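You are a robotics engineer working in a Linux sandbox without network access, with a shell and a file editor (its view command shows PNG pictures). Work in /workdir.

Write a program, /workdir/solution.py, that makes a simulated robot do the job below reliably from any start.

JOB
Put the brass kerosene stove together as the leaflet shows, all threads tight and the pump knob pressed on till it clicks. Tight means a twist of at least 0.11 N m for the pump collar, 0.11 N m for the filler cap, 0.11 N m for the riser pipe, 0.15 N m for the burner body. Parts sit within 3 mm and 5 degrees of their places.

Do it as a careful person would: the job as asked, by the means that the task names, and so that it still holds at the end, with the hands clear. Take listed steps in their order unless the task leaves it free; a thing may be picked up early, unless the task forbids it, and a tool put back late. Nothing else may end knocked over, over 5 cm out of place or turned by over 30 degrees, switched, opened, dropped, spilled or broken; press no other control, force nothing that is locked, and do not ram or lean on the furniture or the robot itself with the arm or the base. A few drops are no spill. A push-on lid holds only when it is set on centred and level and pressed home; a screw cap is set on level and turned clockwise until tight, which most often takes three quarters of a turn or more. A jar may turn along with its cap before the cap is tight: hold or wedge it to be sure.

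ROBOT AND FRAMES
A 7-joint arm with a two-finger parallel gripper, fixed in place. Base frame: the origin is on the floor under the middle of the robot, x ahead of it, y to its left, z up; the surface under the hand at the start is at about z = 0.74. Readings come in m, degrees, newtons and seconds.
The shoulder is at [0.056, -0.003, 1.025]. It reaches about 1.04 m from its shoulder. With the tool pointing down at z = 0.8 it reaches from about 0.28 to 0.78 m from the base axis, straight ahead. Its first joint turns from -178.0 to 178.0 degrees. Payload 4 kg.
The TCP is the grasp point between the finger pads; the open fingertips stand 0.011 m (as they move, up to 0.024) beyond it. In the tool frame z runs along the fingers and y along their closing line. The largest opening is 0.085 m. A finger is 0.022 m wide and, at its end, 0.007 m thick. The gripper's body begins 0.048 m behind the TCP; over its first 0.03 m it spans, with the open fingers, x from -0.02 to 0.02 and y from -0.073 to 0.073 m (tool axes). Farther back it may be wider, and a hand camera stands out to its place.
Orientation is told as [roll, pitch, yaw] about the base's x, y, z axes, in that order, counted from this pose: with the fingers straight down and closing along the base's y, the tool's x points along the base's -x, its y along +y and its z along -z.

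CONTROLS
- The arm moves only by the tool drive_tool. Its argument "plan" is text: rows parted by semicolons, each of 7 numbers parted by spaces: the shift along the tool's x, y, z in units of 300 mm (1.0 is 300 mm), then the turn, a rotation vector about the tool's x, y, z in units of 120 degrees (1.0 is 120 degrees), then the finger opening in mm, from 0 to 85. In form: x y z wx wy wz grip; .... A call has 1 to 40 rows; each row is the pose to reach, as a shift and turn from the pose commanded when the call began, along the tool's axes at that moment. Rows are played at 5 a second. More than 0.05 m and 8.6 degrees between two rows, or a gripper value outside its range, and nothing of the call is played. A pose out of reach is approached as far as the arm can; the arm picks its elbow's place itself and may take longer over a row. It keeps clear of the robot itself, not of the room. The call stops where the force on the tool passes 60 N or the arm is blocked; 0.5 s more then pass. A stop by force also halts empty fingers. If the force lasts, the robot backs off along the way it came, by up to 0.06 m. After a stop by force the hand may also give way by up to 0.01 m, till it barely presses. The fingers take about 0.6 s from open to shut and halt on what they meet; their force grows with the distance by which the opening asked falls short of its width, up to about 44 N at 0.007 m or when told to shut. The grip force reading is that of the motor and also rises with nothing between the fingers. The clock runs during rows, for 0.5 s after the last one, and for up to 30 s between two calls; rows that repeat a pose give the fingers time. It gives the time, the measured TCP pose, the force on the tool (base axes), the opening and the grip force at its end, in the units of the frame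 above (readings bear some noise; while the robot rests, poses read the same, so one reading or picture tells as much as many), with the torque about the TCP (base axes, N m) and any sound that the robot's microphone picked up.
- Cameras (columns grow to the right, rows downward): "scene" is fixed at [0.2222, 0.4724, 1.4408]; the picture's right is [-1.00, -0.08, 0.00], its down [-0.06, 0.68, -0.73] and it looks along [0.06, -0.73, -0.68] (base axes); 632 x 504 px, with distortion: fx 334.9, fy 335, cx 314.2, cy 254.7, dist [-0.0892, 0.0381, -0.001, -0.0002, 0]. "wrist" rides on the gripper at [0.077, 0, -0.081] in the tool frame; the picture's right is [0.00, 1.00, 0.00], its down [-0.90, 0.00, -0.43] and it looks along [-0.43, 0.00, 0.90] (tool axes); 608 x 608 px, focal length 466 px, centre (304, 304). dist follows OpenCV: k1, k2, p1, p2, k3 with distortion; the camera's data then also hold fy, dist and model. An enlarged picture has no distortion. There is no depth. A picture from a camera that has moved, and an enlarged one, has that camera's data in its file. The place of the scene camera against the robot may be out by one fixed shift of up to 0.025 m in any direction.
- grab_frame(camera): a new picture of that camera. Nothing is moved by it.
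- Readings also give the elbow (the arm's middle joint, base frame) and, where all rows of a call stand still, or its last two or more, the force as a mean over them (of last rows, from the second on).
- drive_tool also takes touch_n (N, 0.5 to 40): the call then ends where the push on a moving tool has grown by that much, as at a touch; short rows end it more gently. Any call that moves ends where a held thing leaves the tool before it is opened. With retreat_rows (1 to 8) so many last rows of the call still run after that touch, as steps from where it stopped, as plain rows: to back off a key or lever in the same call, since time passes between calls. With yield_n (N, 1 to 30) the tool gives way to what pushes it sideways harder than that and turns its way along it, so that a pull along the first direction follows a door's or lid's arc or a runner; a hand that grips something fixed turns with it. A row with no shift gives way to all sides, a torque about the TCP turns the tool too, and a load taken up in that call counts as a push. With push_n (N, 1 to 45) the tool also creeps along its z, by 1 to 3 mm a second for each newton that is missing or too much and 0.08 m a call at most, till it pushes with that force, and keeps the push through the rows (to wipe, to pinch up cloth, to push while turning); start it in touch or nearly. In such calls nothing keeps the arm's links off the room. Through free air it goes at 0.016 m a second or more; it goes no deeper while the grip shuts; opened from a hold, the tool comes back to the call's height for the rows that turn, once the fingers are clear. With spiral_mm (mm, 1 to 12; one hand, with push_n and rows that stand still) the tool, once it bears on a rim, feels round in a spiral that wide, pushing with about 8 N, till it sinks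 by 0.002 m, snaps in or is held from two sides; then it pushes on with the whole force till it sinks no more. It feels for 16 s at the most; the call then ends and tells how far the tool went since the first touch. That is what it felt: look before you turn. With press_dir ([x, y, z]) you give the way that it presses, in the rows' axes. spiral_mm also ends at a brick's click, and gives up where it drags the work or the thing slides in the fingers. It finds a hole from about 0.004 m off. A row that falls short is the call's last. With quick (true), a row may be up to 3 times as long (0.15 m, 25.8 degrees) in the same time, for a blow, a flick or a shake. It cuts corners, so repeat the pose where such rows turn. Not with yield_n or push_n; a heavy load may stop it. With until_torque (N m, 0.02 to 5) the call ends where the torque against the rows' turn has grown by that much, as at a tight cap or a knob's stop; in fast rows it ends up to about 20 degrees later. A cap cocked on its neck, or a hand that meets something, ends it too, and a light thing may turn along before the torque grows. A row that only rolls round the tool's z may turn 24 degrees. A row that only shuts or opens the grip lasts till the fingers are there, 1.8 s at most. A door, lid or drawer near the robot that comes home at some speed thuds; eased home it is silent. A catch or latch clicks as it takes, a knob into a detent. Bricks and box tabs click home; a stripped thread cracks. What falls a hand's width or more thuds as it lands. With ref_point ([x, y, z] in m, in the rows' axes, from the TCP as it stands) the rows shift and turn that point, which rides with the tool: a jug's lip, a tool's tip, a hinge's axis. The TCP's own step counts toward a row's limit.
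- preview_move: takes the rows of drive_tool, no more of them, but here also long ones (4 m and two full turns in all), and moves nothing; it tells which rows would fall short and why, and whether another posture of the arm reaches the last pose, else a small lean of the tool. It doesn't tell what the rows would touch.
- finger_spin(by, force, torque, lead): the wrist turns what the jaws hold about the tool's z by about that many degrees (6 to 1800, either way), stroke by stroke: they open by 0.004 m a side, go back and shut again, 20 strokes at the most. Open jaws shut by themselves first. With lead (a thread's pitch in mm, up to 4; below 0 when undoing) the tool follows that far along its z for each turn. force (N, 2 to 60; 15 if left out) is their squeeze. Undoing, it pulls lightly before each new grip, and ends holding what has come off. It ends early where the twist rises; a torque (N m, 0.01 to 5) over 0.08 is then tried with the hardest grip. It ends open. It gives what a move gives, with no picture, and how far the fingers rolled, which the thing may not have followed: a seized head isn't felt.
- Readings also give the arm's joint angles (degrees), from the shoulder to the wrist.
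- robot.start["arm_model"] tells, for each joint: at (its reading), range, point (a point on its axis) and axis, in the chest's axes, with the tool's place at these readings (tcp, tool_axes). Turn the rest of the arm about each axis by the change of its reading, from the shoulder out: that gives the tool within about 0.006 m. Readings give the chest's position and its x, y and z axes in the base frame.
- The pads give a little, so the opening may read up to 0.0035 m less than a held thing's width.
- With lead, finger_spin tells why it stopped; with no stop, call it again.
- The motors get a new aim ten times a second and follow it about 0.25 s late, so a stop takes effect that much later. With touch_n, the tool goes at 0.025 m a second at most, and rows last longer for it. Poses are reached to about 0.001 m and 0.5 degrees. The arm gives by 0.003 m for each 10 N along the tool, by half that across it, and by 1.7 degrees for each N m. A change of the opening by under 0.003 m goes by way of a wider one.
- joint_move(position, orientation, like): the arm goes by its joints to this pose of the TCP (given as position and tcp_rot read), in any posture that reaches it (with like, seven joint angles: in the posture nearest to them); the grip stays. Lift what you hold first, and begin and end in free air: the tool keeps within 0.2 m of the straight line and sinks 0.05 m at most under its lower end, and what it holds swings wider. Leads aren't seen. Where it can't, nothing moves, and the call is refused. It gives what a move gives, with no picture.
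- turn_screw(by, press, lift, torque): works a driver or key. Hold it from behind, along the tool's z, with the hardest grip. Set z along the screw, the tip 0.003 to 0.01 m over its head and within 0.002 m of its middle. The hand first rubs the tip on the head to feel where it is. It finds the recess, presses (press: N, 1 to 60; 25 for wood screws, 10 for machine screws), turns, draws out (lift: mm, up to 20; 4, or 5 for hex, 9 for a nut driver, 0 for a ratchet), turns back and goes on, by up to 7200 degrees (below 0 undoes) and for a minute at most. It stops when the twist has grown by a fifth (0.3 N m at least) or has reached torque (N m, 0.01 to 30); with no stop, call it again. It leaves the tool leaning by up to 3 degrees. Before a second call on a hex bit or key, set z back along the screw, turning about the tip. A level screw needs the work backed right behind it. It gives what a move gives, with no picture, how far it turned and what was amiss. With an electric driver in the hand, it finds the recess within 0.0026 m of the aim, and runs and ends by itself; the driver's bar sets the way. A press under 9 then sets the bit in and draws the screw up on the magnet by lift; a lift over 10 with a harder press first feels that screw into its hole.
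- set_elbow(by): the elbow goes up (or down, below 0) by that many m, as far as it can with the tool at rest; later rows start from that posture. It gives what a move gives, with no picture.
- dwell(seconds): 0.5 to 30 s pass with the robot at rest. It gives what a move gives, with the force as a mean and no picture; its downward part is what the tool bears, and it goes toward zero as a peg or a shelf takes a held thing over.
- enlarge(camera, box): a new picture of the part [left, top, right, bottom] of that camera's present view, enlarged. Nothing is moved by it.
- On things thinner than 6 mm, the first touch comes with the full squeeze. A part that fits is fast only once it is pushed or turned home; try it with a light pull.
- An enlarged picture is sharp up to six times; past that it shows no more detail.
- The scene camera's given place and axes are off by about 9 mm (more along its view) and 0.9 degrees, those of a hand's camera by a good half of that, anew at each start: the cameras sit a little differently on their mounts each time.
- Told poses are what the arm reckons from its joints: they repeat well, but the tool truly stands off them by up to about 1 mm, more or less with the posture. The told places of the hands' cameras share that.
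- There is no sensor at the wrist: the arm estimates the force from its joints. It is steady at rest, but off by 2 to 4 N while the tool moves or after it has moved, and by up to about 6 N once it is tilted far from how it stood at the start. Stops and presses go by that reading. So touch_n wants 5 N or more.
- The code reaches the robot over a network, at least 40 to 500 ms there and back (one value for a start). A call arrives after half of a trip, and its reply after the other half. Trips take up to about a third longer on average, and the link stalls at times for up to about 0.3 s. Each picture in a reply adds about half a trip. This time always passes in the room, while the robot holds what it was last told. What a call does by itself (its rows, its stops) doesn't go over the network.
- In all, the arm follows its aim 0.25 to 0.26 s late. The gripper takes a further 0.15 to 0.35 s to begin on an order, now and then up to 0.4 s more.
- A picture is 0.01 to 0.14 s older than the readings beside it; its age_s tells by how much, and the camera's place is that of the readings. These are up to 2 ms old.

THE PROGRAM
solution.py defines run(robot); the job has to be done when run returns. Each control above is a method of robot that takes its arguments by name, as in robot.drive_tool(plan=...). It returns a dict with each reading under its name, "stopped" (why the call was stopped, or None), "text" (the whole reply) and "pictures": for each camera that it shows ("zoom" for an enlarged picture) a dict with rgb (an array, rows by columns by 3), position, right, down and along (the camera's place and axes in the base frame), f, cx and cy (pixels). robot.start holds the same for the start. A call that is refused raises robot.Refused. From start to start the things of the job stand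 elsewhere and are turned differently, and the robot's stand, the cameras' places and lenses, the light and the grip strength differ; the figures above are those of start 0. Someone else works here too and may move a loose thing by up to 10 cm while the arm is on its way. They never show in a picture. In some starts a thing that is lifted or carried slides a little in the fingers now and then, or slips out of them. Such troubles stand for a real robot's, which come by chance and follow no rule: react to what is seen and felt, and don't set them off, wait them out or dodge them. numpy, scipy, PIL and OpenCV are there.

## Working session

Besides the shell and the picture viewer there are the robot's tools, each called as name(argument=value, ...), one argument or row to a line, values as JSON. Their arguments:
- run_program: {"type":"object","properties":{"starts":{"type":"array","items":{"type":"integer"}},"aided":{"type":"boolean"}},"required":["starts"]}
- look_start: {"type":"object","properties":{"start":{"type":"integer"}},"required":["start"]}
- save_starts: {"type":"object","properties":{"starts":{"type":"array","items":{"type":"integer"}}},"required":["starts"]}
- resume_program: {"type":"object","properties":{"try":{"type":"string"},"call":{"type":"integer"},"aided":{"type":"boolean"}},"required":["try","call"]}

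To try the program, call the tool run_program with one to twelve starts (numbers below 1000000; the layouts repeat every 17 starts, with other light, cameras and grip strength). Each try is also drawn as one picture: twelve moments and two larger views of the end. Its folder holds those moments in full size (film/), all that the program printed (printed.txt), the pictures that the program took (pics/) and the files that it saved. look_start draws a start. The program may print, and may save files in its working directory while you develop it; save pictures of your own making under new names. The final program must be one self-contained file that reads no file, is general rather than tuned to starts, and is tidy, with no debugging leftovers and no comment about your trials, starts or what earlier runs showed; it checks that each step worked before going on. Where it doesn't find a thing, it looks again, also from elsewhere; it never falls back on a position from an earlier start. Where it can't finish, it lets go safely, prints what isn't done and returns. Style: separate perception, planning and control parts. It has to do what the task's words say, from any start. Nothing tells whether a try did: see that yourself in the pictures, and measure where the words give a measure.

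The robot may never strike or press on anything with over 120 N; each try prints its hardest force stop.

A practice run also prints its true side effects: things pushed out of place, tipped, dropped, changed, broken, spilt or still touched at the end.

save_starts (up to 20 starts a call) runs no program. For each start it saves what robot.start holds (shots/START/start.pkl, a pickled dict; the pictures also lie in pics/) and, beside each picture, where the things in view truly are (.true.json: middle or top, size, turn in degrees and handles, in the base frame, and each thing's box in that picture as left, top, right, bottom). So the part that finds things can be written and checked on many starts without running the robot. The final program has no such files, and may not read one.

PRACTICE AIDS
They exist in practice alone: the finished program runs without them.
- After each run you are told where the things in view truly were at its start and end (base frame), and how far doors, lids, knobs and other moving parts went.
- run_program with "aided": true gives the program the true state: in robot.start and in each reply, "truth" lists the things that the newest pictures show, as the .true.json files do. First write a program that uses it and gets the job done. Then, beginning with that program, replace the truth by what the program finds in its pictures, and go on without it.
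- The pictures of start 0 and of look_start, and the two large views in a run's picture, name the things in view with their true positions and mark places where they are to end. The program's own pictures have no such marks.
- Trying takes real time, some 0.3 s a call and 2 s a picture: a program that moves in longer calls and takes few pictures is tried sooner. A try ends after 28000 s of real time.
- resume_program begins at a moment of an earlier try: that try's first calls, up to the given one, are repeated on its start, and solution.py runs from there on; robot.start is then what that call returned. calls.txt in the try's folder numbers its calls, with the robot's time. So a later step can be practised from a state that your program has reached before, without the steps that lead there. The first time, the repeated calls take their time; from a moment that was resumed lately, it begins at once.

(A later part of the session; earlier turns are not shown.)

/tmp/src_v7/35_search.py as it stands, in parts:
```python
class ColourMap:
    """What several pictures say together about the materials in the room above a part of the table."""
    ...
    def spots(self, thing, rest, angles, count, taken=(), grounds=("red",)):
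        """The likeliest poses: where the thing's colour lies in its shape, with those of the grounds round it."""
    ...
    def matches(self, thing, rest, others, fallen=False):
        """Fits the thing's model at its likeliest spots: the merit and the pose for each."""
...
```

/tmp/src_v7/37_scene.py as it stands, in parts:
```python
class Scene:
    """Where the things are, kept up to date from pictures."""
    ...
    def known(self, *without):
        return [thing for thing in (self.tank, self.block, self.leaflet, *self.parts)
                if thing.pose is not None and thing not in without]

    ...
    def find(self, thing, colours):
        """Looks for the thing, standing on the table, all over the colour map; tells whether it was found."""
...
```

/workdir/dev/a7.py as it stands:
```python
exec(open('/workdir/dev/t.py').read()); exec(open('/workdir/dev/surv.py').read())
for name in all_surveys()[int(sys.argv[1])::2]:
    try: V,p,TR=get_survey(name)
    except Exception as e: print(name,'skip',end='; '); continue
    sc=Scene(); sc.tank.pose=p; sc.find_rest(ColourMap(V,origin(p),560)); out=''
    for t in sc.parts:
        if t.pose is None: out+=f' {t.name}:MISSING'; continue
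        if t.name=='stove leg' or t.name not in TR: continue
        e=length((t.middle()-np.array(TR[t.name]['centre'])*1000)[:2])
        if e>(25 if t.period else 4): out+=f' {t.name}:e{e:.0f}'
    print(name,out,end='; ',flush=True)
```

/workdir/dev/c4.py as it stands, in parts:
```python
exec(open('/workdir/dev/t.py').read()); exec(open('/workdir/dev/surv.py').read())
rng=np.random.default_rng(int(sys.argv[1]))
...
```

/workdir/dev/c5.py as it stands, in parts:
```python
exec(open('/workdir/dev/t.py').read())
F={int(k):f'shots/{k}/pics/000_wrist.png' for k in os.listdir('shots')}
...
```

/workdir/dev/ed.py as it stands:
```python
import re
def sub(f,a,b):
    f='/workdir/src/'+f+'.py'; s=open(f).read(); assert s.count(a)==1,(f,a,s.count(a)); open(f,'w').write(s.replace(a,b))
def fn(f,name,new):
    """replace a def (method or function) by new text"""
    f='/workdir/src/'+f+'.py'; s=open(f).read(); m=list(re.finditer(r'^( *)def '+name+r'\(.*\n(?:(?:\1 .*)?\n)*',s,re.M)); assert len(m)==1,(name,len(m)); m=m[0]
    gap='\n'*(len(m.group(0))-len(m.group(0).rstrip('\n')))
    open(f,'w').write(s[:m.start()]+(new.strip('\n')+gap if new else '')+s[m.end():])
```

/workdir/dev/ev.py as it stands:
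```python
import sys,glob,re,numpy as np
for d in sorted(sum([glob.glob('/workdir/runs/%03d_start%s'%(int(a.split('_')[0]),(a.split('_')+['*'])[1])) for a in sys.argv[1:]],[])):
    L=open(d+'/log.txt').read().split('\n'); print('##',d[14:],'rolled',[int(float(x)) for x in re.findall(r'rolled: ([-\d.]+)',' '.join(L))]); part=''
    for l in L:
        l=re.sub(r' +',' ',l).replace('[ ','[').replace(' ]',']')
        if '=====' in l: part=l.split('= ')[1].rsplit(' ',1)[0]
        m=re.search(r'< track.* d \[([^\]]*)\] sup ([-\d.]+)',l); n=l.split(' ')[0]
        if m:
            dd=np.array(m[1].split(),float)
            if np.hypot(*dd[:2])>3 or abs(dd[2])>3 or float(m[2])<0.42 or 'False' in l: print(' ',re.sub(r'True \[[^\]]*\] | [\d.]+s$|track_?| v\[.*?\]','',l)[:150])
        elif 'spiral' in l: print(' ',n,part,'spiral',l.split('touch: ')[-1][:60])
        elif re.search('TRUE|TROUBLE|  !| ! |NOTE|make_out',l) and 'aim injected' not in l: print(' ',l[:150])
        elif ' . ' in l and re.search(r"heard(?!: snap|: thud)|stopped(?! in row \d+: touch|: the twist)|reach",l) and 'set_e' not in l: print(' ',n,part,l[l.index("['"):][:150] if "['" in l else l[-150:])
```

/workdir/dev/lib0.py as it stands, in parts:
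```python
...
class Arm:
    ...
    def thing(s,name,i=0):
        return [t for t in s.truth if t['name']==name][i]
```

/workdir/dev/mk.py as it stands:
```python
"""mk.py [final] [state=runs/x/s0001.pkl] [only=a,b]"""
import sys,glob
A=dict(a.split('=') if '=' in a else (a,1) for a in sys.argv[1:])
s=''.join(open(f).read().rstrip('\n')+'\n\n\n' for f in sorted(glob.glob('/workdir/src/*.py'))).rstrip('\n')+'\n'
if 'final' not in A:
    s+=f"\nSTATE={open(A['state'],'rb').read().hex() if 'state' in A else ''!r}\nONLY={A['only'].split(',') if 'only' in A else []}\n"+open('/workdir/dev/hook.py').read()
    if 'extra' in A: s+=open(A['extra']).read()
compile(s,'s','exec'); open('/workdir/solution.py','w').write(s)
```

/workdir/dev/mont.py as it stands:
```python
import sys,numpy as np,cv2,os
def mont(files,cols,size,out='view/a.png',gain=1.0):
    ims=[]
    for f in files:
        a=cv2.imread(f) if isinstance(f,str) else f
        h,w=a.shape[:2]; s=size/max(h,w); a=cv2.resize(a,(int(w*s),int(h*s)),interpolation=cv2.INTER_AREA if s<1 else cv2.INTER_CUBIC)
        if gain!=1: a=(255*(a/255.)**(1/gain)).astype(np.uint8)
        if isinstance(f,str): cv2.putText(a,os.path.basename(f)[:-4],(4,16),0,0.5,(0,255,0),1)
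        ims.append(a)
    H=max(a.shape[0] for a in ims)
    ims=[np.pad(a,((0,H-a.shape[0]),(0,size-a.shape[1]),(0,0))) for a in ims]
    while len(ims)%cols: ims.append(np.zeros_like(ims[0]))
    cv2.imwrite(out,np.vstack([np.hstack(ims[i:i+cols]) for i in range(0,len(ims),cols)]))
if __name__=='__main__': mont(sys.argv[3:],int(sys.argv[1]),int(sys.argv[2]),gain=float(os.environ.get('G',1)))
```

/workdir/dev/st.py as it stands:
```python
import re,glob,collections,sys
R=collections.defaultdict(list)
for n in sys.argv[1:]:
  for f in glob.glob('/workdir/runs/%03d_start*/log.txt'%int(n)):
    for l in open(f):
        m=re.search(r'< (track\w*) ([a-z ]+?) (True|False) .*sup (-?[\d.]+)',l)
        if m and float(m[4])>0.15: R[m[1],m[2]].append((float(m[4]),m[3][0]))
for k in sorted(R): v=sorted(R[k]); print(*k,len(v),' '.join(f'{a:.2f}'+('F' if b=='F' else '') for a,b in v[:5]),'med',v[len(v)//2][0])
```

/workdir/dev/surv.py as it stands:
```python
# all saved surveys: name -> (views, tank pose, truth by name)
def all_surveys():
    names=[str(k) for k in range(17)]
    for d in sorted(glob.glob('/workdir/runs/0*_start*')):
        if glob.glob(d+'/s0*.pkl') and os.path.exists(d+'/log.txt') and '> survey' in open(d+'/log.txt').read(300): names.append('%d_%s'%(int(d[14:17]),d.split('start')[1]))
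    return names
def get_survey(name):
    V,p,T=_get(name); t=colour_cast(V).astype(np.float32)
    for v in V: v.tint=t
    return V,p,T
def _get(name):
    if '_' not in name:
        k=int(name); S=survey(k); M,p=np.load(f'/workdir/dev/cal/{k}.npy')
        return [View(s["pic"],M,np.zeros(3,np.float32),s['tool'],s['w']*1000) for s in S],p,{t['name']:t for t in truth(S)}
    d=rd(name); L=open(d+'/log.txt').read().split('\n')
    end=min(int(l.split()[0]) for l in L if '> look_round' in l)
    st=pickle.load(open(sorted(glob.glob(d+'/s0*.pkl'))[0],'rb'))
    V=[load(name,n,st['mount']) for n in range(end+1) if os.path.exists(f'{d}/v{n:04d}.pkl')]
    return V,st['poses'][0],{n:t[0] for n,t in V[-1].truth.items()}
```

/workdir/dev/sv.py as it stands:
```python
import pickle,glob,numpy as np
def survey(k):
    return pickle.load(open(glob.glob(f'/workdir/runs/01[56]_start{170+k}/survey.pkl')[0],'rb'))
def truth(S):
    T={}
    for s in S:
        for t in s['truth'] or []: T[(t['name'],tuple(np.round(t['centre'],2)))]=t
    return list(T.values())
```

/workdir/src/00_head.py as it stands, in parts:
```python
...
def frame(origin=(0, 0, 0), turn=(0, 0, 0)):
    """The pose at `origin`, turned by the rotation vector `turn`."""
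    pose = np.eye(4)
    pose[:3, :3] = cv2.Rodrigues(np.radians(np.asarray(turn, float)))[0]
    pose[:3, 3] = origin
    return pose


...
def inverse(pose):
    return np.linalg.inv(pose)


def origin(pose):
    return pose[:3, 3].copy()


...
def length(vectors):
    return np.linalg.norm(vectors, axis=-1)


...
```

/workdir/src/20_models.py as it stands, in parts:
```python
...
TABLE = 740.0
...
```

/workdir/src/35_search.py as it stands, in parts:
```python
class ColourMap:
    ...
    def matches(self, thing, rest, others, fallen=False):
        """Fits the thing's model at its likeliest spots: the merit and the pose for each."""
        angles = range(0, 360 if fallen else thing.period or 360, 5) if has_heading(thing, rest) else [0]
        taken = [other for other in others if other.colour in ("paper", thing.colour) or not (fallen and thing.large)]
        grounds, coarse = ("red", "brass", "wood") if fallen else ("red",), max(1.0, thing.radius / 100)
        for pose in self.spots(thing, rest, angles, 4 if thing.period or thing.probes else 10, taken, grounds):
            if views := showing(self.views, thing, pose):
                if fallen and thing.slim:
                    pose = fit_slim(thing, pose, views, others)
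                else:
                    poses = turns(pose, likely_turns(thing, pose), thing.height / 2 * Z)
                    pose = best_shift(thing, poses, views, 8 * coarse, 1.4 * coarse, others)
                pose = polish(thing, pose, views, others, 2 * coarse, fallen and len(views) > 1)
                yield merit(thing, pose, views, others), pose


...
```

run_program(
  starts=[510,401,421,507,477,406],
  aided=true,
)

```text
start 510: the program ran to its end; ended at 910 s after 319 calls; force stops 0; side effects: none; picture: runs/050_start510/film.png
truly, at the start (base frame, m): stove tank middle [0.318, -0.063, 0.803], turned 176.0 degrees; pump rod middle [0.429, 0.131, 0.79], turned -89.0 degrees; spirit cup middle [0.375, -0.29, 0.747], turned 86.0 degrees; burner thimble middle [0.28, -0.415, 0.748], turned -143.0 degrees; flame cap middle [0.527, 0.177, 0.752], turned 168.0 degrees; wind shield middle [0.285, 0.165, 0.765], turned -163.0 degrees; stove leg middle [0.428, 0.176, 0.835], turned -89.0 degrees; stove leg middle [0.427, 0.221, 0.835], turned -89.0 degrees; stove leg middle [0.426, 0.266, 0.835], turned -89.0 degrees; pan ring middle [0.611, -0.411, 0.75], turned 50.0 degrees; filler cap middle [0.306, -0.208, 0.75], turned 53.0 degrees; riser pipe middle [0.429, 0.086, 0.809], turned -89.0 degrees; pump collar middle [0.393, -0.212, 0.748], turned 27.0 degrees; burner body middle [0.547, -0.168, 0.761], turned -3.0 degrees; pump knob middle [0.421, -0.457, 0.753], turned 16.0 degrees; leaflet middle [0.729, -0.013, 0.873], turned -92.0 degrees
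truly, at the end (base frame, m): stove tank middle [0.318, -0.062, 0.803], turned 176.0 degrees; pump rod middle [0.268, -0.042, 0.853], turned -155.0 degrees; spirit cup middle [0.317, -0.074, 0.867], turned 112.0 degrees; flame cap middle [0.318, -0.074, 0.908], turned 134.0 degrees; wind shield middle [0.318, -0.073, 0.895], turned 143.0 degrees; stove leg middle [0.323, 0.02, 0.851], turned -114.0 degrees; stove leg middle [0.233, -0.115, 0.851], turned -153.0 degrees; stove leg middle [0.395, -0.125, 0.851], turned -144.0 degrees; pan ring middle [0.326, -0.079, 0.937], turned 56.0 degrees; filler cap middle [0.369, -0.048, 0.826], turned 103.0 degrees; riser pipe middle [0.317, -0.074, 0.844], turned -134.0 degrees; pump collar middle [0.269, -0.042, 0.863], turned 47.0 degrees; burner body middle [0.317, -0.074, 0.885], turned -26.0 degrees; pump knob middle [0.268, -0.041, 0.9], turned 53.0 degrees; peg block middle [0.428, 0.176, 0.764], turned 91.0 degrees
The stove is put together.

start 401: the program ran to its end; ended at 929 s after 319 calls; force stops 0; side effects: none; picture: runs/050_start401/film.png
truly, at the start (base frame, m): stove tank middle [0.417, 0.278, 0.803], turned -144.0 degrees; pump rod middle [0.286, 0.54, 0.79], turned -45.0 degrees; spirit cup middle [0.529, -0.003, 0.747], turned -83.0 degrees; burner thimble middle [0.558, 0.112, 0.748], turned -149.0 degrees; flame cap middle [0.148, 0.44, 0.752], turned 1.0 degrees; wind shield middle [0.345, 0.622, 0.765], turned -114.0 degrees; stove leg middle [0.254, 0.572, 0.835], turned -45.0 degrees; stove leg middle [0.223, 0.604, 0.835], turned -45.0 degrees; stove leg middle [0.191, 0.636, 0.835], turned -45.0 degrees; pan ring middle [0.778, 0.249, 0.75], turned 104.0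 degrees; filler cap middle [0.541, 0.403, 0.75], turned 122.0 degrees; riser pipe middle [0.317, 0.507, 0.809], turned -45.0 degrees; pump collar middle [0.471, 0.092, 0.748], turned 174.0 degrees; burner body middle [0.478, 0.47, 0.761], turned -162.0 degrees; pump knob middle [0.64, 0.052, 0.753], turned 109.0 degrees; peg block middle [0.254, 0.572, 0.764], turned 135.0 degrees
truly, at the end (base frame, m): stove tank middle [0.416, 0.278, 0.803], turned -144.0 degrees; spirit cup middle [0.423, 0.268, 0.867], turned -47.0 degrees; flame cap middle [0.422, 0.269, 0.908], turned -43.0 degrees; wind shield middle [0.423, 0.268, 0.895], turned -148.0 degrees; stove leg middle [0.368, 0.344, 0.851], turned -74.0 degrees; stove leg middle [0.384, 0.183, 0.851], turned -94.0 degrees; stove leg middle [0.516, 0.278, 0.851], turned -85.0 degrees; pan ring middle [0.433, 0.27, 0.937], turned 96.0 degrees; filler cap middle [0.447, 0.321, 0.826], turned 120.0 degrees; riser pipe middle [0.423, 0.268, 0.844], turned -84.0 degrees; pump collar middle [0.365, 0.263, 0.863], turned -148.0 degrees; burner body middle [0.423, 0.268, 0.885], turned 159.0 degrees; pump knob middle [0.364, 0.262, 0.9], turned 135.0 degrees; peg block middle [0.254, 0.571, 0.764], turned 134.0 degrees
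The stove is put together.

start 421: the program ran to its end; ended at 1052 s after 333 calls; force stops 0; side effects: none; picture: runs/050_start421/film.png
truly, at the start (base frame, m): stove tank middle [0.555, 0.426, 0.803], turned -139.0 degrees; pump rod middle [0.368, 0.53, 0.79], turned -53.0 degrees; spirit cup middle [0.586, 0.237, 0.747], turned 16.0 degrees; burner thimble middle [0.494, 0.26, 0.748], turned 56.0 degrees; flame cap middle [0.461, 0.579, 0.752], turned -4.0 degrees; wind shield middle [0.351, 0.37, 0.765], turned 68.0 degrees; stove leg middle [0.341, 0.566, 0.835], turned -53.0 degrees; stove leg middle [0.314, 0.602, 0.835], turned -53.0 degrees; stove leg middle [0.287, 0.638, 0.835], turned -53.0 degrees; pan ring middle [0.788, 0.193, 0.75], turned -38.0 degrees; filler cap middle [0.686, 0.297, 0.75], turned 41.0 degrees; riser pipe middle [0.395, 0.494, 0.809], turned -53.0 degrees; pump collar middle [0.422, 0.319, 0.748], turned 31.0 degrees; burner body middle [0.627, 0.025, 0.761], turned 92.0 degrees; pump knob middle [0.558, 0.083, 0.753], turned 66.0 degrees; peg block middle [0.341, 0.566, 0.764], turned 127.0 degrees
truly, at the end (base frame, m): stove tank middle [0.554, 0.426, 0.803], turned -139.0 degrees; spirit cup middle [0.563, 0.417, 0.867], turned 38.0 degrees; flame cap middle [0.563, 0.418, 0.908], turned -23.0 degrees; wind shield middle [0.562, 0.417, 0.895], turned 59.0 degrees; stove leg middle [0.5, 0.488, 0.851], turned -69.0 degrees; stove leg middle [0.531, 0.328, 0.851], turned -94.0 degrees; stove leg middle [0.654, 0.435, 0.851], turned -86.0 degrees; pan ring middle [0.559, 0.409, 0.937], turned -19.0 degrees; filler cap middle [0.581, 0.472, 0.826], turned 52.0 degrees; riser pipe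 middle [0.562, 0.417, 0.844], turned -79.0 degrees; pump collar middle [0.505, 0.406, 0.863], turned 37.0 degrees; burner body middle [0.562, 0.417, 0.885], turned 114.0 degrees; pump knob middle [0.504, 0.406, 0.9], turned 97.0 degrees; leaflet middle [0.608, 0.685, 0.873], turned -47.0 degrees; peg block middle [0.34, 0.566, 0.764], turned 127.0 degrees
The stove is put together.

start 507: the program ran to its end; ended at 919 s after 315 calls; force stops 0; side effects: none; picture: runs/050_start507/film.png
truly, at the start (base frame, m): stove tank middle [0.496, 0.223, 0.803], turned 141.0 degrees; pump rod middle [0.406, 0.446, 0.79], turned -57.0 degrees; spirit cup middle [0.731, 0.271, 0.747], turned -152.0 degrees; flame cap middle [0.363, 0.303, 0.752], turned 91.0 degrees; wind shield middle [0.285, 0.391, 0.765], turned -144.0 degrees; stove leg middle [0.381, 0.483, 0.835], turned -57.0 degrees; stove leg middle [0.357, 0.521, 0.835], turned -57.0 degrees; stove leg middle [0.332, 0.559, 0.835], turned -57.0 degrees; pan ring middle [0.871, 0.119, 0.75], turned 160.0 degrees; riser pipe middle [0.43, 0.408, 0.809], turned -57.0 degrees; pump collar middle [0.623, 0.294, 0.748], turned 172.0 degrees; peg block middle [0.381, 0.483, 0.764], turned 123.0 degrees
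truly, at the end (base frame, m): stove tank middle [0.496, 0.222, 0.803], turned 141.0 degrees; spirit cup middle [0.489, 0.214, 0.867], turned -107.0 degrees; flame cap middle [0.489, 0.213, 0.908], turned 71.0 degrees; wind shield middle [0.489, 0.213, 0.895], turned -173.0 degrees; stove leg middle [0.548, 0.286, 0.851], turned -89.0 degrees; stove leg middle [0.396, 0.228, 0.851], turned -89.0 degrees; stove leg middle [0.522, 0.126, 0.851], turned -109.0 degrees; pan ring middle [0.495, 0.221, 0.937], turned 141.0 degrees; filler cap middle [0.546, 0.205, 0.826], turned -96.0 degrees; burner body middle [0.489, 0.213, 0.885], turned -45.0 degrees; leaflet middle [0.662, 0.554, 0.873], turned -46.0 degrees; peg block middle [0.381, 0.483, 0.764], turned 123.0 degrees
The stove is put together.

start 477: the program ran to its end; ended at 1161 s after 363 calls; force stops 0; side effects: none; picture: runs/050_start477/film.png
truly, at the start (base frame, m): stove tank middle [0.505, 0.186, 0.803], turned -49.0 degrees; pump rod middle [0.422, 0.379, 0.79], turned -18.0 degrees; spirit cup middle [0.698, 0.139, 0.747], turned -117.0 degrees; burner thimble middle [0.677, 0.042, 0.748], turned 29.0 degrees; flame cap middle [0.364, 0.239, 0.752], turned 64.0 degrees; wind shield middle [0.205, 0.38, 0.765], turned 41.0 degrees; stove leg middle [0.38, 0.393, 0.835], turned -18.0 degrees; stove leg middle [0.337, 0.407, 0.835], turned -18.0 degrees; stove leg middle [0.294, 0.421, 0.835], turned -18.0 degrees; pan ring middle [0.909, 0.088, 0.75], turned 12.0 degrees; filler cap middle [0.543, -0.016, 0.75], turned 78.0 degrees; riser pipe middle [0.465, 0.366, 0.809], turned -18.0 degrees; pump collar middle [0.585, -0.077, 0.748], turned 69.0 degrees;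 burner body middle [0.721, -0.017, 0.761], turned -19.0 degrees; pump knob middle [0.373, 0.101, 0.753], turned -139.0 degrees
truly, at the end (base frame, m): stove tank middle [0.505, 0.185, 0.803], turned -49.0 degrees; spirit cup middle [0.514, 0.193, 0.867], turned -76.0 degrees; flame cap middle [0.514, 0.192, 0.908], turned 45.0 degrees; wind shield middle [0.513, 0.194, 0.895], turned -11.0 degrees; stove leg middle [0.442, 0.131, 0.851], turned -39.0 degrees; stove leg middle [0.602, 0.162, 0.851], turned -59.0 degrees; stove leg middle [0.496, 0.285, 0.851], turned -49.0 degrees; pan ring middle [0.506, 0.186, 0.937], turned -49.0 degrees; filler cap middle [0.458, 0.212, 0.826], turned 106.0 degrees; riser pipe middle [0.513, 0.193, 0.844], turned -39.0 degrees; pump collar middle [0.524, 0.136, 0.863], turned 101.0 degrees; burner body middle [0.513, 0.193, 0.885], turned -117.0 degrees; pump knob middle [0.524, 0.135, 0.9], turned -89.0 degrees; peg block middle [0.38, 0.393, 0.764], turned 162.0 degrees; leaflet middle [0.677, 0.483, 0.873], turned -43.0 degrees
Trouble with the burner body: it slipped from the fingers.
The stove is put together.

start 406: the program ran to its end; ended at 920 s after 314 calls; force stops 0; side effects: none; picture: runs/050_start406/film.png
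truly, at the start (base frame, m): stove tank middle [0.457, 0.2, 0.803], turned 25.0 degrees; pump rod middle [0.369, 0.429, 0.79], turned -47.0 degrees; spirit cup middle [0.517, 0.391, 0.747], turned -172.0 degrees; burner thimble middle [0.64, 0.03, 0.748], turned 49.0 degrees; flame cap middle [0.424, 0.51, 0.752], turned 107.0 degrees; wind shield middle [0.242, 0.288, 0.765], turned -43.0 degrees; stove leg middle [0.338, 0.462, 0.835], turned -47.0 degrees; stove leg middle [0.307, 0.495, 0.835], turned -47.0 degrees; stove leg middle [0.276, 0.528, 0.835], turned -47.0 degrees; pan ring middle [0.828, 0.121, 0.75], turned -111.0 degrees; filler cap middle [0.705, -0.123, 0.75], turned -83.0 degrees; riser pipe middle [0.4, 0.397, 0.809], turned -47.0 degrees; pump collar middle [0.553, 0.0, 0.748], turned 25.0 degrees; burner body middle [0.562, -0.072, 0.761], turned 138.0 degrees; pump knob middle [0.78, -0.07, 0.753], turned -100.0 degrees; peg block middle [0.338, 0.462, 0.764], turned 133.0 degrees
truly, at the end (base frame, m): stove tank middle [0.457, 0.199, 0.803], turned 25.0 degrees; spirit cup middle [0.452, 0.209, 0.867], turned 174.0 degrees; flame cap middle [0.452, 0.21, 0.908], turned 83.0 degrees; wind shield middle [0.453, 0.21, 0.895], turned -76.0 degrees; stove leg middle [0.492, 0.125, 0.851], turned -85.0 degrees; stove leg middle [0.505, 0.287, 0.851], turned -85.0 degrees; stove leg middle [0.358, 0.217, 0.851], turned -74.0 degrees; pan ring middle [0.442, 0.211, 0.937], turned -95.0 degrees; filler cap middle [0.419, 0.162, 0.826], turned -45.0 degrees; riser pipe middle [0.452, 0.21, 0.844], turned -94.0 degrees; pump collar middle [0.51, 0.205, 0.863], turned 51.0 degrees; burner body middle [0.452, 0.21, 0.885], turned 151.0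 degrees; pump knob middle [0.51, 0.205, 0.9], turned -65.0 degrees; peg block middle [0.338, 0.462, 0.764], turned 133.0 degrees
The stove is put together.
```

```bash
cd /workdir && export OMP_NUM_THREADS=1 && n=$(ls runs | tail -1 | cut -c2-3) && python3 dev/ev.py $n | cut -c1-200; python3 dev/st.py $n | awk '{m=1; for(i=1;i<=NF;i++) if($i ~ /^0\./ && $i+0<m) m=$i+0; if(m<0.55) print}'
```

```text
## 050_start401 rolled [920, 143, 930, 143, 950, 119, 930, 144]
## 050_start406 rolled [940, 119, 930, 143, 930, 143, 930, 143]
  2 ! the robot refused joint_move: it found no way there; nothing moved
## 050_start421 rolled [880, 193, 890, 181, 900, 181, 890, 193]
  103 TRUE MOVE pump collar [0.422, 0.319, 0.748] [0.463, 0.316, 0.748] yaw 31.0 25.0 tilt 0
  104 TRUE MOVE pump collar [0.463, 0.316, 0.748] [0.498, 0.313, 0.748] yaw 25.0 23.0 tilt 0
  105 <  pump collar False [422.5 319.8 740.] d [0. 0. 0.] sup -0.00 err [-75.5 6.8 0.] tilt 0.0/0
  120 < make_out pump collar 0.89 [499. 313. 748.] err [0.6 0.3 -0.] tilt 0.0/0 [116, 118, 120]
  326 < held pan ring d [-0.2 0.3 -3.9] sup 0.75 err [12.4 10.6 -1.5] tilt 3.3/3
## 050_start477 rolled [930, 143, 920, 143, 930, 143, 1030, 53]
  151 TRUE MOVE burner thimble [0.677, 0.042, 0.748] [0.664, 0.146, 0.748] yaw 29.0 30.0 tilt 0
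  151 TRUE MOVE burner body [0.721, -0.017, 0.811] [0.618, -0.014, 0.759] yaw -19.0 -135.0 tilt 90
  151 burner body ['stopped in row 7: the held thing left the tool']
  151 TROUBLE in aim it slipped from the fingers
  152 TRUE MOVE burner body [0.618, -0.014, 0.759] [0.612, -0.02, 0.759] yaw -135.0 -135.0 tilt 90
  168 < make_out burner body 0.54 [613. -20. 759.] err [1.4 0.2 -0.2] tilt 87.4/90 [164, 166, 168]
  197 <  burner thimble False [679.2 41.5 740.] d [0. 0. 0.] sup -0.00 err [15.2 -104.5 0.] tilt 0.0/0
  211 < make_out burner thimble 0.74 [665. 146. 748.] err [1.1 0.5 0.] tilt 0.0/0 [207, 209, 211]
  264 wind shield spiral [-0.0008, 0.002, -0.0033]', 'stopped in row 5: it sank and b
## 050_start507 rolled [920, 143, 930, 143, 920, 143, 930, 144]
  3 ! the robot refused joint_move: it found no way there; nothing moved
## 050_start510 rolled [950, 119, 970, 95, 880, 209, 890, 193]
  166 burner body spiral [-0.0003, 0.0001, 0.0]', 'stopped in row 5: it sank and bear
track_held burner body 6 0.45 0.48 0.50 0.52 0.64 med 0.52
track_held spirit cup 6 0.51 0.52 0.52 0.53 0.53 med 0.53
track_held stove leg 18 0.49 0.51 0.58 0.58 0.59 med 0.62
track_seated pump rod 18 0.45 0.48 0.48 0.48 0.48 med 0.5
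```

```bash
cd /workdir && export OMP_NUM_THREADS=1 && cat > dev/c6.py <<'E'
exec(open('/workdir/dev/t.py').read()); exec(open('/workdir/dev/surv.py').read())
R=[]
for name in [n for n in all_surveys() if '_' in n][4:][int(sys.argv[1])::2]:
    V,p,TR=get_survey(name)
    if 'peg block' not in TR: continue
    sc=Scene(); sc.tank.pose=p; cm=ColourMap(V,origin(p),560); sc.find(sc.leaflet,cm); b=sc.block
    T=frame((*np.array(TR['peg block']['centre'][:2])*1000,TABLE),TR['peg block']['yaw']*Z)
    S=[origin(inverse(T)@s)[:2].round() for s in cm.spots(b,frame(TABLE*Z),range(0,180,5),4,sc.known())]
    M=[(round(float(s),2),*origin(inverse(T)@q)[:2].round().tolist()) for s,q in cm.matches(b,frame(TABLE*Z),sc.known())]
    if length(S[0])>7 or max(M)[0]<.6: print(name,S[0],M,V[0].tint,flush=True)
E
timeout 550 python3 dev/c6.py 0 & timeout 550 python3 dev/c6.py 1; wait
```

```text
24_2 [-10.   5.] [(0.77, -0.0, 1.0), (0.61, 12.0, 1.0), (0.53, -33.0, 1.0), (0.51, 47.0, 1.0)] [0.   0.   0.01]
24_4 [-8.  0.] [(0.76, -2.0, -0.0), (0.59, 16.0, 0.0), (0.49, -32.0, -0.0), (0.47, 45.0, 0.0)] [-0.02  0.    0.05]
25_4 [-8.  0.] [(0.75, -1.0, -0.0), (0.58, 16.0, 0.0), (0.48, -31.0, -0.0), (0.47, 45.0, 0.0)] [-0.02  0.    0.05]
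25_3 [8. 4.] [(0.62, 2.0, 1.0), (0.45, -23.0, 1.0), (0.37, 48.0, 1.0), (0.2, 31.0, 4.0)] [-0.01  0.   -0.04]
25_5 [ 7. -1.] [(0.78, 1.0, -3.0), (0.54, 28.0, -3.0), (0.61, -11.0, -2.0), (0.47, 53.0, -3.0)] [-0.01  0.    0.02]
28_28 [14. -0.] [(0.59, 9.0, -2.0), (0.55, -10.0, -2.0), (0.41, 50.0, -2.0), (0.52, -42.0, -2.0)] [-0.04  0.    0.04]
29_46 [-10.   2.] [(0.72, 1.0, -1.0), (0.58, 6.0, -1.0), (0.49, 42.0, -1.0), (0.44, -28.0, -1.0)] [ 0.06  0.   -0.08]
29_50 [-8.  3.] [(0.71, 0.0, 0.0), (0.53, 9.0, 0.0), (0.41, 41.0, 0.0), (0.46, -26.0, 1.0)] [-0.01  0.   -0.02]
31_46 [-10.   2.] [(0.72, 1.0, -1.0), (0.58, 6.0, -1.0), (0.49, 42.0, -1.0), (0.45, -31.0, -1.0)] [ 0.06  0.   -0.08]
32_68 [6. 4.] [(0.71, -0.0, 2.0), (0.51, 39.0, 1.0), (0.5, -32.0, 2.0), (0.17, 78.0, 7.0)] [ 0.03  0.   -0.03]
32_80 [-11.   2.] [(0.71, -1.0, -1.0), (0.59, 3.0, -1.0), (0.48, 35.0, -1.0), (0.44, -30.0, -1.0)] [-0.03  0.   -0.01]
36_215 [ 7. -3.] [(0.72, 0.0, 0.0), (0.49, -31.0, 0.0), (0.42, 42.0, 1.0), (0.39, -60.0, 0.0)] [ 0.05  0.   -0.01]
36_216 [-11.   3.] [(0.73, -1.0, -0.0), (0.63, 3.0, -0.0), (0.5, 47.0, -0.0), (0.45, -30.0, -0.0)] [ 0.11  0.   -0.1 ]
36_224 [7. 2.] [(0.69, 1.0, -1.0), (0.5, 30.0, -1.0), (0.48, -11.0, -1.0), (0.41, 55.0, -1.0)] [-0.01  0.   -0.05]
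49_307 [-10.  -0.] [(0.72, -0.0, -0.0), (0.54, 15.0, -0.0), (0.49, -27.0, -1.0), (0.42, 43.0, -0.0)] [-0.01  0.   -0.02]
49_552 [-9.  0.] [(0.77, -1.0, -0.0), (0.64, 14.0, -0.0), (0.55, -27.0, -0.0), (0.46, 47.0, -0.0)] [ 0.07  0.   -0.07]
50_401 [-2.  8.] [(0.74, -0.0, 2.0), (0.57, 14.0, 2.0), (0.53, -20.0, 2.0), (0.5, 42.0, 1.0)] [0.   0.   0.01]
50_406 [-18.   4.] [(0.52, -9.0, -0.0), (0.67, 1.0, -0.0), (0.48, 31.0, -0.0), (0.42, -37.0, -0.0)] [-0.02  0.   -0.01]
50_477 [-8.  1.] [(0.78, -2.0, -1.0), (0.58, 17.0, -1.0), (0.52, -31.0, -1.0), (0.43, 53.0, -1.0)] [ 0.03  0.   -0.05]
```

```bash
cd /workdir && export OMP_NUM_THREADS=1 && python3 - <<'E'
import sys; sys.path.append('dev')
from ed import *
sub('35_search','''        grounds, coarse = ("red", "brass", "wood") if fallen else ("red",), max(1.0, thing.radius / 100)
''','''        grounds = ("red", "brass", "wood") if fallen else ("red",)
        reach, coarse = 8 if fallen else max(8, thing.radius / 7), max(1.0, thing.radius / 100)
''')
sub('35_search','views, 8 * coarse, 1.4 * coarse','views, reach, 1.4 * coarse')
E
(timeout 575 python3 dev/a7.py 0 > /tmp/a70.txt 2>&1 & timeout 575 python3 dev/a7.py 1 > /tmp/a71.txt 2>&1; wait); cat /tmp/a70.txt /tmp/a71.txt | tr ';' '\n' | grep ':' ; cat /tmp/a70.txt /tmp/a71.txt | tr ';' '\n' | wc -l; tail -c 60 /tmp/a70.txt /tmp/a71.txt; cat dev/x3.py
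```

```text
 2  pan ring:MISSING
 8  flame cap:e4
 9  filler cap:e9 riser pipe:e5 pump rod:e5 pump collar:e6 spirit cup:e7 burner thimble:e7 flame cap:e6 pump knob:e5
84
==> /tmp/a70.txt <==
224 ; 49_301 ; 49_322 ; 49_552 ; 50_401 ; 50_421 ; 50_507 ; 
==> /tmp/a71.txt <==
230 ; 49_307 ; 49_447 ; 49_554 ; 50_406 ; 50_477 ; 50_510 ; 
# recovery practice: parts are let go once at a random moment of their carry
import random
DROP=float(os.environ.get('DROP',0.5)); _dropped=set(); _travel=Job.travel
def travel(self,goal):
    part,arm=self.held,self.arm
    if part and part not in _dropped:
        _dropped.add(part)
        if random.random()<DROP:
            P=paced([arm.pose,*route(arm.pose,goal,arm.joints[6],arm.width,part,inverse(self.in_hand),self.scene.obstacles(part))],25)[:36]; k=random.randrange(int(len(P)*.75)); P=(P+[P[-1]]*4)[:k+4]
            rows=[(*origin(w)/300,*turn_of(w)/120,0 if i<k else part.width+10) for i,w in enumerate(inverse(arm.pose)@P)]
            arm.call('drive_tool',plan=';'.join(' '.join(f'{x:.6f}' for x in r) for r in rows)); arm.width=0; log('NOTE injected drop',part.name)
            raise Trouble('injected')
    return _travel(self,goal)
Job.travel=travel
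_inst=Job.install
def install(self,part,**a):
    if a: return _inst(self,part,**a)
    try: _inst(self,part)
    except (Trouble,StopIteration) as e:
        log('NOTE GAVE UP',part.name); self.arm.call('grab_frame',camera='scene'); log('NOTE',[(t['centre'],t['tilt']) for t in DEV.truth[part.name]]); self.withdraw(); part.pose=None
        skip={'riser pipe':'spirit cup,burner body,burner thimble,flame cap,wind shield','pump rod':'pump collar,pump knob','spirit cup':'burner body,burner thimble,flame cap,wind shield','burner body':'burner thimble,flame cap','stove leg':'pan ring'}.get(part.name,'').split(',')
        ONLY[:]=[p.name for p in self.scene.parts if p.name not in skip and (not ONLY or p.name in ONLY)]
Job.install=install
_rec=Job.recover; _fails={}
def recover(self,part):
    if _fails.get(part,0)>=1: raise StopIteration
    try: _rec(self,part)
    except Trouble as e:
        _fails[part]=_fails.get(part,0)+("to be seen" in str(e)); raise
Job.recover=recover
```

```bash
cd /workdir && sed "s/os.environ.get('DROP',0.5)/1.0/; s/len(P)\*.75/len(P)*.5/" dev/x3.py > dev/x5.py && python3 dev/mk.py extra=dev/x5.py "only=pump rod"
```

```text
(no output)
```

run_program(
  starts=[488,434,319,410,424,448],
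  aided=true,
)

```text
start 488: the program ran to its end; ended at 178 s after 79 calls; force stops 0; side effects: none; picture: runs/051_start488/film.png
truly, at the start (base frame, m): stove tank middle [0.483, -0.287, 0.803], turned 0.0 degrees; pump rod middle [0.51, -0.079, 0.79], turned -124.0 degrees; spirit cup middle [0.315, -0.258, 0.747], turned 90.0 degrees; burner thimble middle [0.327, -0.48, 0.748], turned -106.0 degrees; flame cap middle [0.295, -0.107, 0.752], turned 61.0 degrees; wind shield middle [0.391, -0.065, 0.765], turned 126.0 degrees; stove leg middle [0.536, -0.041, 0.835], turned -124.0 degrees; stove leg middle [0.561, -0.004, 0.835], turned -124.0 degrees; stove leg middle [0.586, 0.033, 0.835], turned -124.0 degrees; pan ring middle [0.612, -0.599, 0.75], turned -117.0 degrees; filler cap middle [0.381, -0.422, 0.75], turned 115.0 degrees; riser pipe middle [0.485, -0.116, 0.809], turned -124.0 degrees; pump collar middle [0.547, -0.433, 0.748], turned 125.0 degrees; burner body middle [0.402, -0.682, 0.761], turned 9.0 degrees; pump knob middle [0.42, -0.506, 0.753], turned -46.0 degrees; peg block middle [0.536, -0.041, 0.764], turned 56.0 degrees
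truly, at the end (base frame, m): stove tank middle [0.483, -0.287, 0.803], turned 0.0 degrees; pump rod middle [0.535, -0.305, 0.853], turned 179.0 degrees; spirit cup middle [0.315, -0.258, 0.747], turned 90.0 degrees; burner thimble middle [0.327, -0.48, 0.748], turned -106.0 degrees; flame cap middle [0.295, -0.107, 0.752], turned 61.0 degrees; wind shield middle [0.391, -0.065, 0.765], turned 126.0 degrees; stove leg middle [0.536, -0.041, 0.835], turned -124.0 degrees; stove leg middle [0.561, -0.004, 0.835], turned -124.0 degrees; stove leg middle [0.586, 0.033, 0.835], turned -124.0 degrees; pan ring middle [0.612, -0.599, 0.75], turned -117.0 degrees; filler cap middle [0.381, -0.422, 0.75], turned 115.0 degrees; riser pipe middle [0.485, -0.116, 0.809], turned -124.0 degrees; pump collar middle [0.547, -0.433, 0.748], turned 125.0 degrees; burner body middle [0.402, -0.682, 0.761], turned 9.0 degrees; pump knob middle [0.42, -0.506, 0.753], turned -46.0 degrees; leaflet middle [0.765, -0.217, 0.873], turned -98.0 degrees
Trouble with the pump rod: injected.
Not put on: filler cap, riser pipe, pump collar, spirit cup, burner body, burner thimble, flame cap, wind shield, pump knob, stove leg, stove leg, stove leg, pan ring.

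start 434: the program ran to its end; ended at 427 s after 149 calls; force stops 0; side effects: none; picture: runs/051_start434/film.png
truly, at the start (base frame, m): stove tank middle [0.33, -0.191, 0.803], turned 93.0 degrees; pump rod middle [0.399, 0.025, 0.79], turned -87.0 degrees; spirit cup middle [0.364, -0.363, 0.747], turned 2.0 degrees; burner thimble middle [0.511, -0.177, 0.748], turned 44.0 degrees; flame cap middle [0.488, 0.134, 0.752], turned -135.0 degrees; wind shield middle [0.255, 0.079, 0.765], turned 165.0 degrees; stove leg middle [0.397, 0.07, 0.835], turned -87.0 degrees; stove leg middle [0.395, 0.115, 0.835], turned -87.0 degrees; stove leg middle [0.393, 0.16, 0.835], turned -87.0 degrees; pan ring middle [0.575, -0.493, 0.75], turned -143.0 degrees; filler cap middle [0.289, -0.572, 0.75], turned -106.0 degrees; riser pipe middle [0.4, -0.02, 0.809], turned -87.0 degrees; pump collar middle [0.291, -0.379, 0.748], turned 13.0 degrees; burner body middle [0.226, -0.412, 0.761], turned 167.0 degrees; pump knob middle [0.355, -0.502, 0.753], turned 132.0 degrees; peg block middle [0.397, 0.07, 0.764], turned 93.0 degrees
truly, at the end (base frame, m): stove tank middle [0.33, -0.191, 0.803], turned 93.0 degrees; pump rod middle [0.345, -0.139, 0.853], turned -90.0 degrees; spirit cup middle [0.364, -0.363, 0.747], turned 2.0 degrees; burner thimble middle [0.511, -0.177, 0.748], turned 44.0 degrees; flame cap middle [0.488, 0.134, 0.752], turned -135.0 degrees; wind shield middle [0.255, 0.079, 0.765], turned 165.0 degrees; stove leg middle [0.397, 0.07, 0.835], turned -87.0 degrees; stove leg middle [0.395, 0.115, 0.835], turned -87.0 degrees; stove leg middle [0.393, 0.16, 0.835], turned -87.0 degrees; pan ring middle [0.575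, -0.493, 0.75], turned -143.0 degrees; filler cap middle [0.289, -0.572, 0.75], turned -106.0 degrees; riser pipe middle [0.4, -0.02, 0.809], turned -87.0 degrees; pump collar middle [0.291, -0.379, 0.748], turned 13.0 degrees; burner body middle [0.226, -0.412, 0.761], turned 167.0 degrees; pump knob middle [0.355, -0.502, 0.753], turned 132.0 degrees; peg block middle [0.397, 0.07, 0.764], turned 93.0 degrees
Trouble with the pump rod: injected.
Not put on: filler cap, riser pipe, pump collar, spirit cup, burner body, burner thimble, flame cap, wind shield, pump knob, stove leg, stove leg, stove leg, pan ring.

start 319: the program ran to its end; ended at 384 s after 137 calls; force stops 0; side effects: none; picture: runs/051_start319/film.png
truly, at the start (base frame, m): stove tank middle [0.555, 0.426, 0.803], turned -139.0 degrees; pump rod middle [0.368, 0.53, 0.79], turned -53.0 degrees; spirit cup middle [0.586, 0.236, 0.747], turned 16.0 degrees; burner thimble middle [0.494, 0.26, 0.748], turned 56.0 degrees; flame cap middle [0.461, 0.579, 0.752], turned -4.0 degrees; wind shield middle [0.351, 0.37, 0.765], turned 68.0 degrees; stove leg middle [0.341, 0.566, 0.835], turned -53.0 degrees; stove leg middle [0.314, 0.602, 0.835], turned -53.0 degrees; stove leg middle [0.287, 0.638, 0.835], turned -53.0 degrees; pan ring middle [0.788, 0.193, 0.75], turned -38.0 degrees; filler cap middle [0.686, 0.297, 0.75], turned 41.0 degrees; riser pipe middle [0.395, 0.494, 0.809], turned -53.0 degrees; pump collar middle [0.422, 0.319, 0.748], turned 31.0 degrees; burner body middle [0.627, 0.025, 0.761], turned 92.0 degrees; pump knob middle [0.558, 0.083, 0.753], turned 66.0 degrees
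truly, at the end (base frame, m): stove tank middle [0.555, 0.426, 0.803], turned -139.0 degrees; pump rod middle [0.363, 0.547, 0.823], turned -84.0 degrees; spirit cup middle [0.586, 0.236, 0.747], turned 16.0 degrees; burner thimble middle [0.494, 0.26, 0.748], turned 56.0 degrees; flame cap middle [0.461, 0.579, 0.752], turned -4.0 degrees; wind shield middle [0.351, 0.37, 0.765], turned 68.0 degrees; stove leg middle [0.341, 0.566, 0.835], turned -53.0 degrees; stove leg middle [0.314, 0.602, 0.835], turned -53.0 degrees; stove leg middle [0.287, 0.638, 0.835], turned -53.0 degrees; pan ring middle [0.788, 0.193, 0.75], turned -38.0 degrees; filler cap middle [0.686, 0.297, 0.75], turned 41.0 degrees; riser pipe middle [0.395, 0.494, 0.809], turned -53.0 degrees; pump collar middle [0.422, 0.319, 0.748], turned 31.0 degrees; burner body middle [0.627, 0.025, 0.761], turned 92.0 degrees; pump knob middle [0.558, 0.083, 0.753], turned 66.0 degrees; leaflet middle [0.608, 0.685, 0.873], turned -47.0 degrees
Trouble with the pump rod: injected.
Trouble with the pump rod: the pump rod isn't to be seen.
Not put on: filler cap, riser pipe, pump rod, pump collar, spirit cup, burner body, burner thimble, flame cap, wind shield, pump knob, stove leg, stove leg, stove leg, pan ring.

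start 410: the program ran to its end; ended at 198 s after 89 calls; force stops 0; side effects: none; picture: runs/051_start410/film.png
truly, at the start (base frame, m): stove tank middle [0.564, 0.142, 0.803], turned 99.0 degrees; pump rod middle [0.443, 0.35, 0.79], turned -39.0 degrees; burner thimble middle [0.72, -0.024, 0.748], turned -58.0 degrees; flame cap middle [0.34, 0.212, 0.752], turned 168.0 degrees; stove leg middle [0.408, 0.378, 0.835], turned -39.0 degrees; pan ring middle [0.882, 0.023, 0.75], turned -59.0 degrees; riser pipe middle [0.478, 0.321, 0.809], turned -39.0 degrees; pump collar middle [0.39, 0.26, 0.748], turned 92.0 degrees; burner body middle [0.799, 0.176, 0.761], turned -48.0 degrees; peg block middle [0.408, 0.378, 0.764], turned 141.0 degrees
truly, at the end (base frame, m): stove tank middle [0.564, 0.142, 0.803], turned 99.0 degrees; pump rod middle [0.573, 0.196, 0.853], turned -10.0 degrees; burner thimble middle [0.72, -0.024, 0.748], turned -58.0 degrees; flame cap middle [0.34, 0.212, 0.752], turned 168.0 degrees; stove leg middle [0.408, 0.378, 0.835], turned -39.0 degrees; filler cap middle [0.664, -0.07, 0.75], turned 12.0 degrees; riser pipe middle [0.478, 0.321, 0.809], turned -39.0 degrees; pump collar middle [0.39, 0.26, 0.748], turned 92.0 degrees; peg block middle [0.408, 0.378, 0.764], turned 141.0 degrees; leaflet middle [0.702, 0.504, 0.873], turned -53.0 degrees
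Trouble with the pump rod: injected.
Not put on: filler cap, riser pipe, pump collar, spirit cup, burner body, burner thimble, flame cap, wind shield, pump knob, stove leg, stove leg, stove leg, pan ring.

start 424: the program ran to its end; ended at 293 s after 109 calls; force stops 0; side effects: none; picture: runs/051_start424/film.png
truly, at the start (base frame, m): stove tank middle [0.503, 0.215, 0.803], turned -138.0 degrees; spirit cup middle [0.618, 0.021, 0.747], turned 91.0 degrees; burner thimble middle [0.662, -0.134, 0.748], turned -140.0 degrees; flame cap middle [0.363, 0.15, 0.752], turned -135.0 degrees; wind shield middle [0.31, 0.266, 0.765], turned 136.0 degrees; stove leg middle [0.372, 0.42, 0.835], turned -26.0 degrees; stove leg middle [0.332, 0.44, 0.835], turned -26.0 degrees; stove leg middle [0.292, 0.46, 0.835], turned -26.0 degrees; pan ring middle [0.878, 0.111, 0.75], turned 123.0 degrees; filler cap middle [0.429, 0.071, 0.75], turned 100.0 degrees; riser pipe middle [0.453, 0.38, 0.809], turned -26.0 degrees; pump collar middle [0.631, 0.151, 0.748], turned 36.0 degrees; burner body middle [0.519, -0.034, 0.761], turned -86.0 degrees; pump knob middle [0.678, 0.256, 0.753], turned 74.0 degrees
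truly, at the end (base frame, m): stove tank middle [0.503, 0.215, 0.803], turned -138.0 degrees; pump rod middle [0.453, 0.194, 0.853], turned -136.0 degrees; spirit cup middle [0.618, 0.021, 0.747], turned 91.0 degrees; burner thimble middle [0.662, -0.134, 0.748], turned -140.0 degrees; flame cap middle [0.363, 0.15, 0.752], turned -135.0 degrees; wind shield middle [0.31, 0.266, 0.765], turned 136.0 degrees; stove leg middle [0.372, 0.42, 0.835], turned -26.0 degrees; stove leg middle [0.332, 0.44, 0.835], turned -26.0 degrees; stove leg middle [0.292, 0.46, 0.835], turned -26.0 degrees; pan ring middle [0.878, 0.111, 0.75], turned 123.0 degrees; filler cap middle [0.429, 0.071, 0.75], turned 100.0 degrees; riser pipe middle [0.453, 0.38, 0.809], turned -26.0 degrees; pump collar middle [0.631, 0.151, 0.748], turned 36.0 degrees; burner body middle [0.519, -0.034, 0.761], turned -86.0 degrees; pump knob middle [0.678, 0.256, 0.753], turned 74.0 degrees; peg block middle [0.372, 0.42, 0.764], turned 154.0 degrees
Trouble with the pump rod: injected.
Not put on: filler cap, riser pipe, pump collar, spirit cup, burner body, burner thimble, flame cap, wind shield, pump knob, stove leg, stove leg, stove leg, pan ring.

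start 448: the program ran to its end; ended at 77 s after 40 calls; force stops 0; side effects: none; picture: runs/051_start448/film.png
truly, at the start (base frame, m): stove tank middle [0.324, 0.336, 0.803], turned -42.0 degrees; pump rod middle [0.186, 0.528, 0.79], turned -18.0 degrees; spirit cup middle [0.493, 0.389, 0.747], turned 142.0 degrees; burner thimble middle [0.433, 0.103, 0.748], turned 38.0 degrees; flame cap middle [0.073, 0.409, 0.752], turned -48.0 degrees; wind shield middle [0.355, 0.571, 0.765], turned -159.0 degrees; stove leg middle [0.144, 0.542, 0.835], turned -18.0 degrees; stove leg middle [0.101, 0.556, 0.835], turned -18.0 degrees; stove leg middle [0.058, 0.57, 0.835], turned -18.0 degrees; pan ring middle [0.759, 0.335, 0.75], turned -160.0 degrees; filler cap middle [0.474, 0.265, 0.75], turned -167.0 degrees; riser pipe middle [0.229, 0.513, 0.809], turned -18.0 degrees; pump collar middle [0.489, 0.095, 0.748], turned -50.0 degrees; burner body middle [0.602, 0.112, 0.761], turned -122.0 degrees; pump knob middle [0.365, 0.127, 0.753], turned 62.0 degrees
truly, at the end (base frame, m): stove tank middle [0.324, 0.336, 0.803], turned -42.0 degrees; pump rod middle [0.186, 0.528, 0.79], turned -18.0 degrees; spirit cup middle [0.493, 0.389, 0.747], turned 142.0 degrees; burner thimble middle [0.433, 0.103, 0.748], turned 38.0 degrees; flame cap middle [0.073, 0.409, 0.752], turned -48.0 degrees; wind shield middle [0.355, 0.571, 0.765], turned -159.0 degrees; stove leg middle [0.144, 0.542, 0.835], turned -18.0 degrees; stove leg middle [0.101, 0.556, 0.835], turned -18.0 degrees; stove leg middle [0.058, 0.57, 0.835], turned -18.0 degrees; pan ring middle [0.759, 0.335, 0.75], turned -160.0 degrees; filler cap middle [0.474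, 0.265, 0.75], turned -167.0 degrees; riser pipe middle [0.229, 0.513, 0.809], turned -18.0 degrees; pump collar middle [0.489, 0.095, 0.748], turned -50.0 degrees; burner body middle [0.602, 0.112, 0.761], turned -122.0 degrees; pump knob middle [0.365, 0.127, 0.753], turned 62.0 degrees; peg block middle [0.143, 0.542, 0.764], turned 162.0 degrees
Stopped: the tank isn't made out from close by.
Not put on: filler cap, riser pipe, pump rod, pump collar, spirit cup, burner body, burner thimble, flame cap, wind shield, pump knob, stove leg, stove leg, stove leg, pan ring.
```

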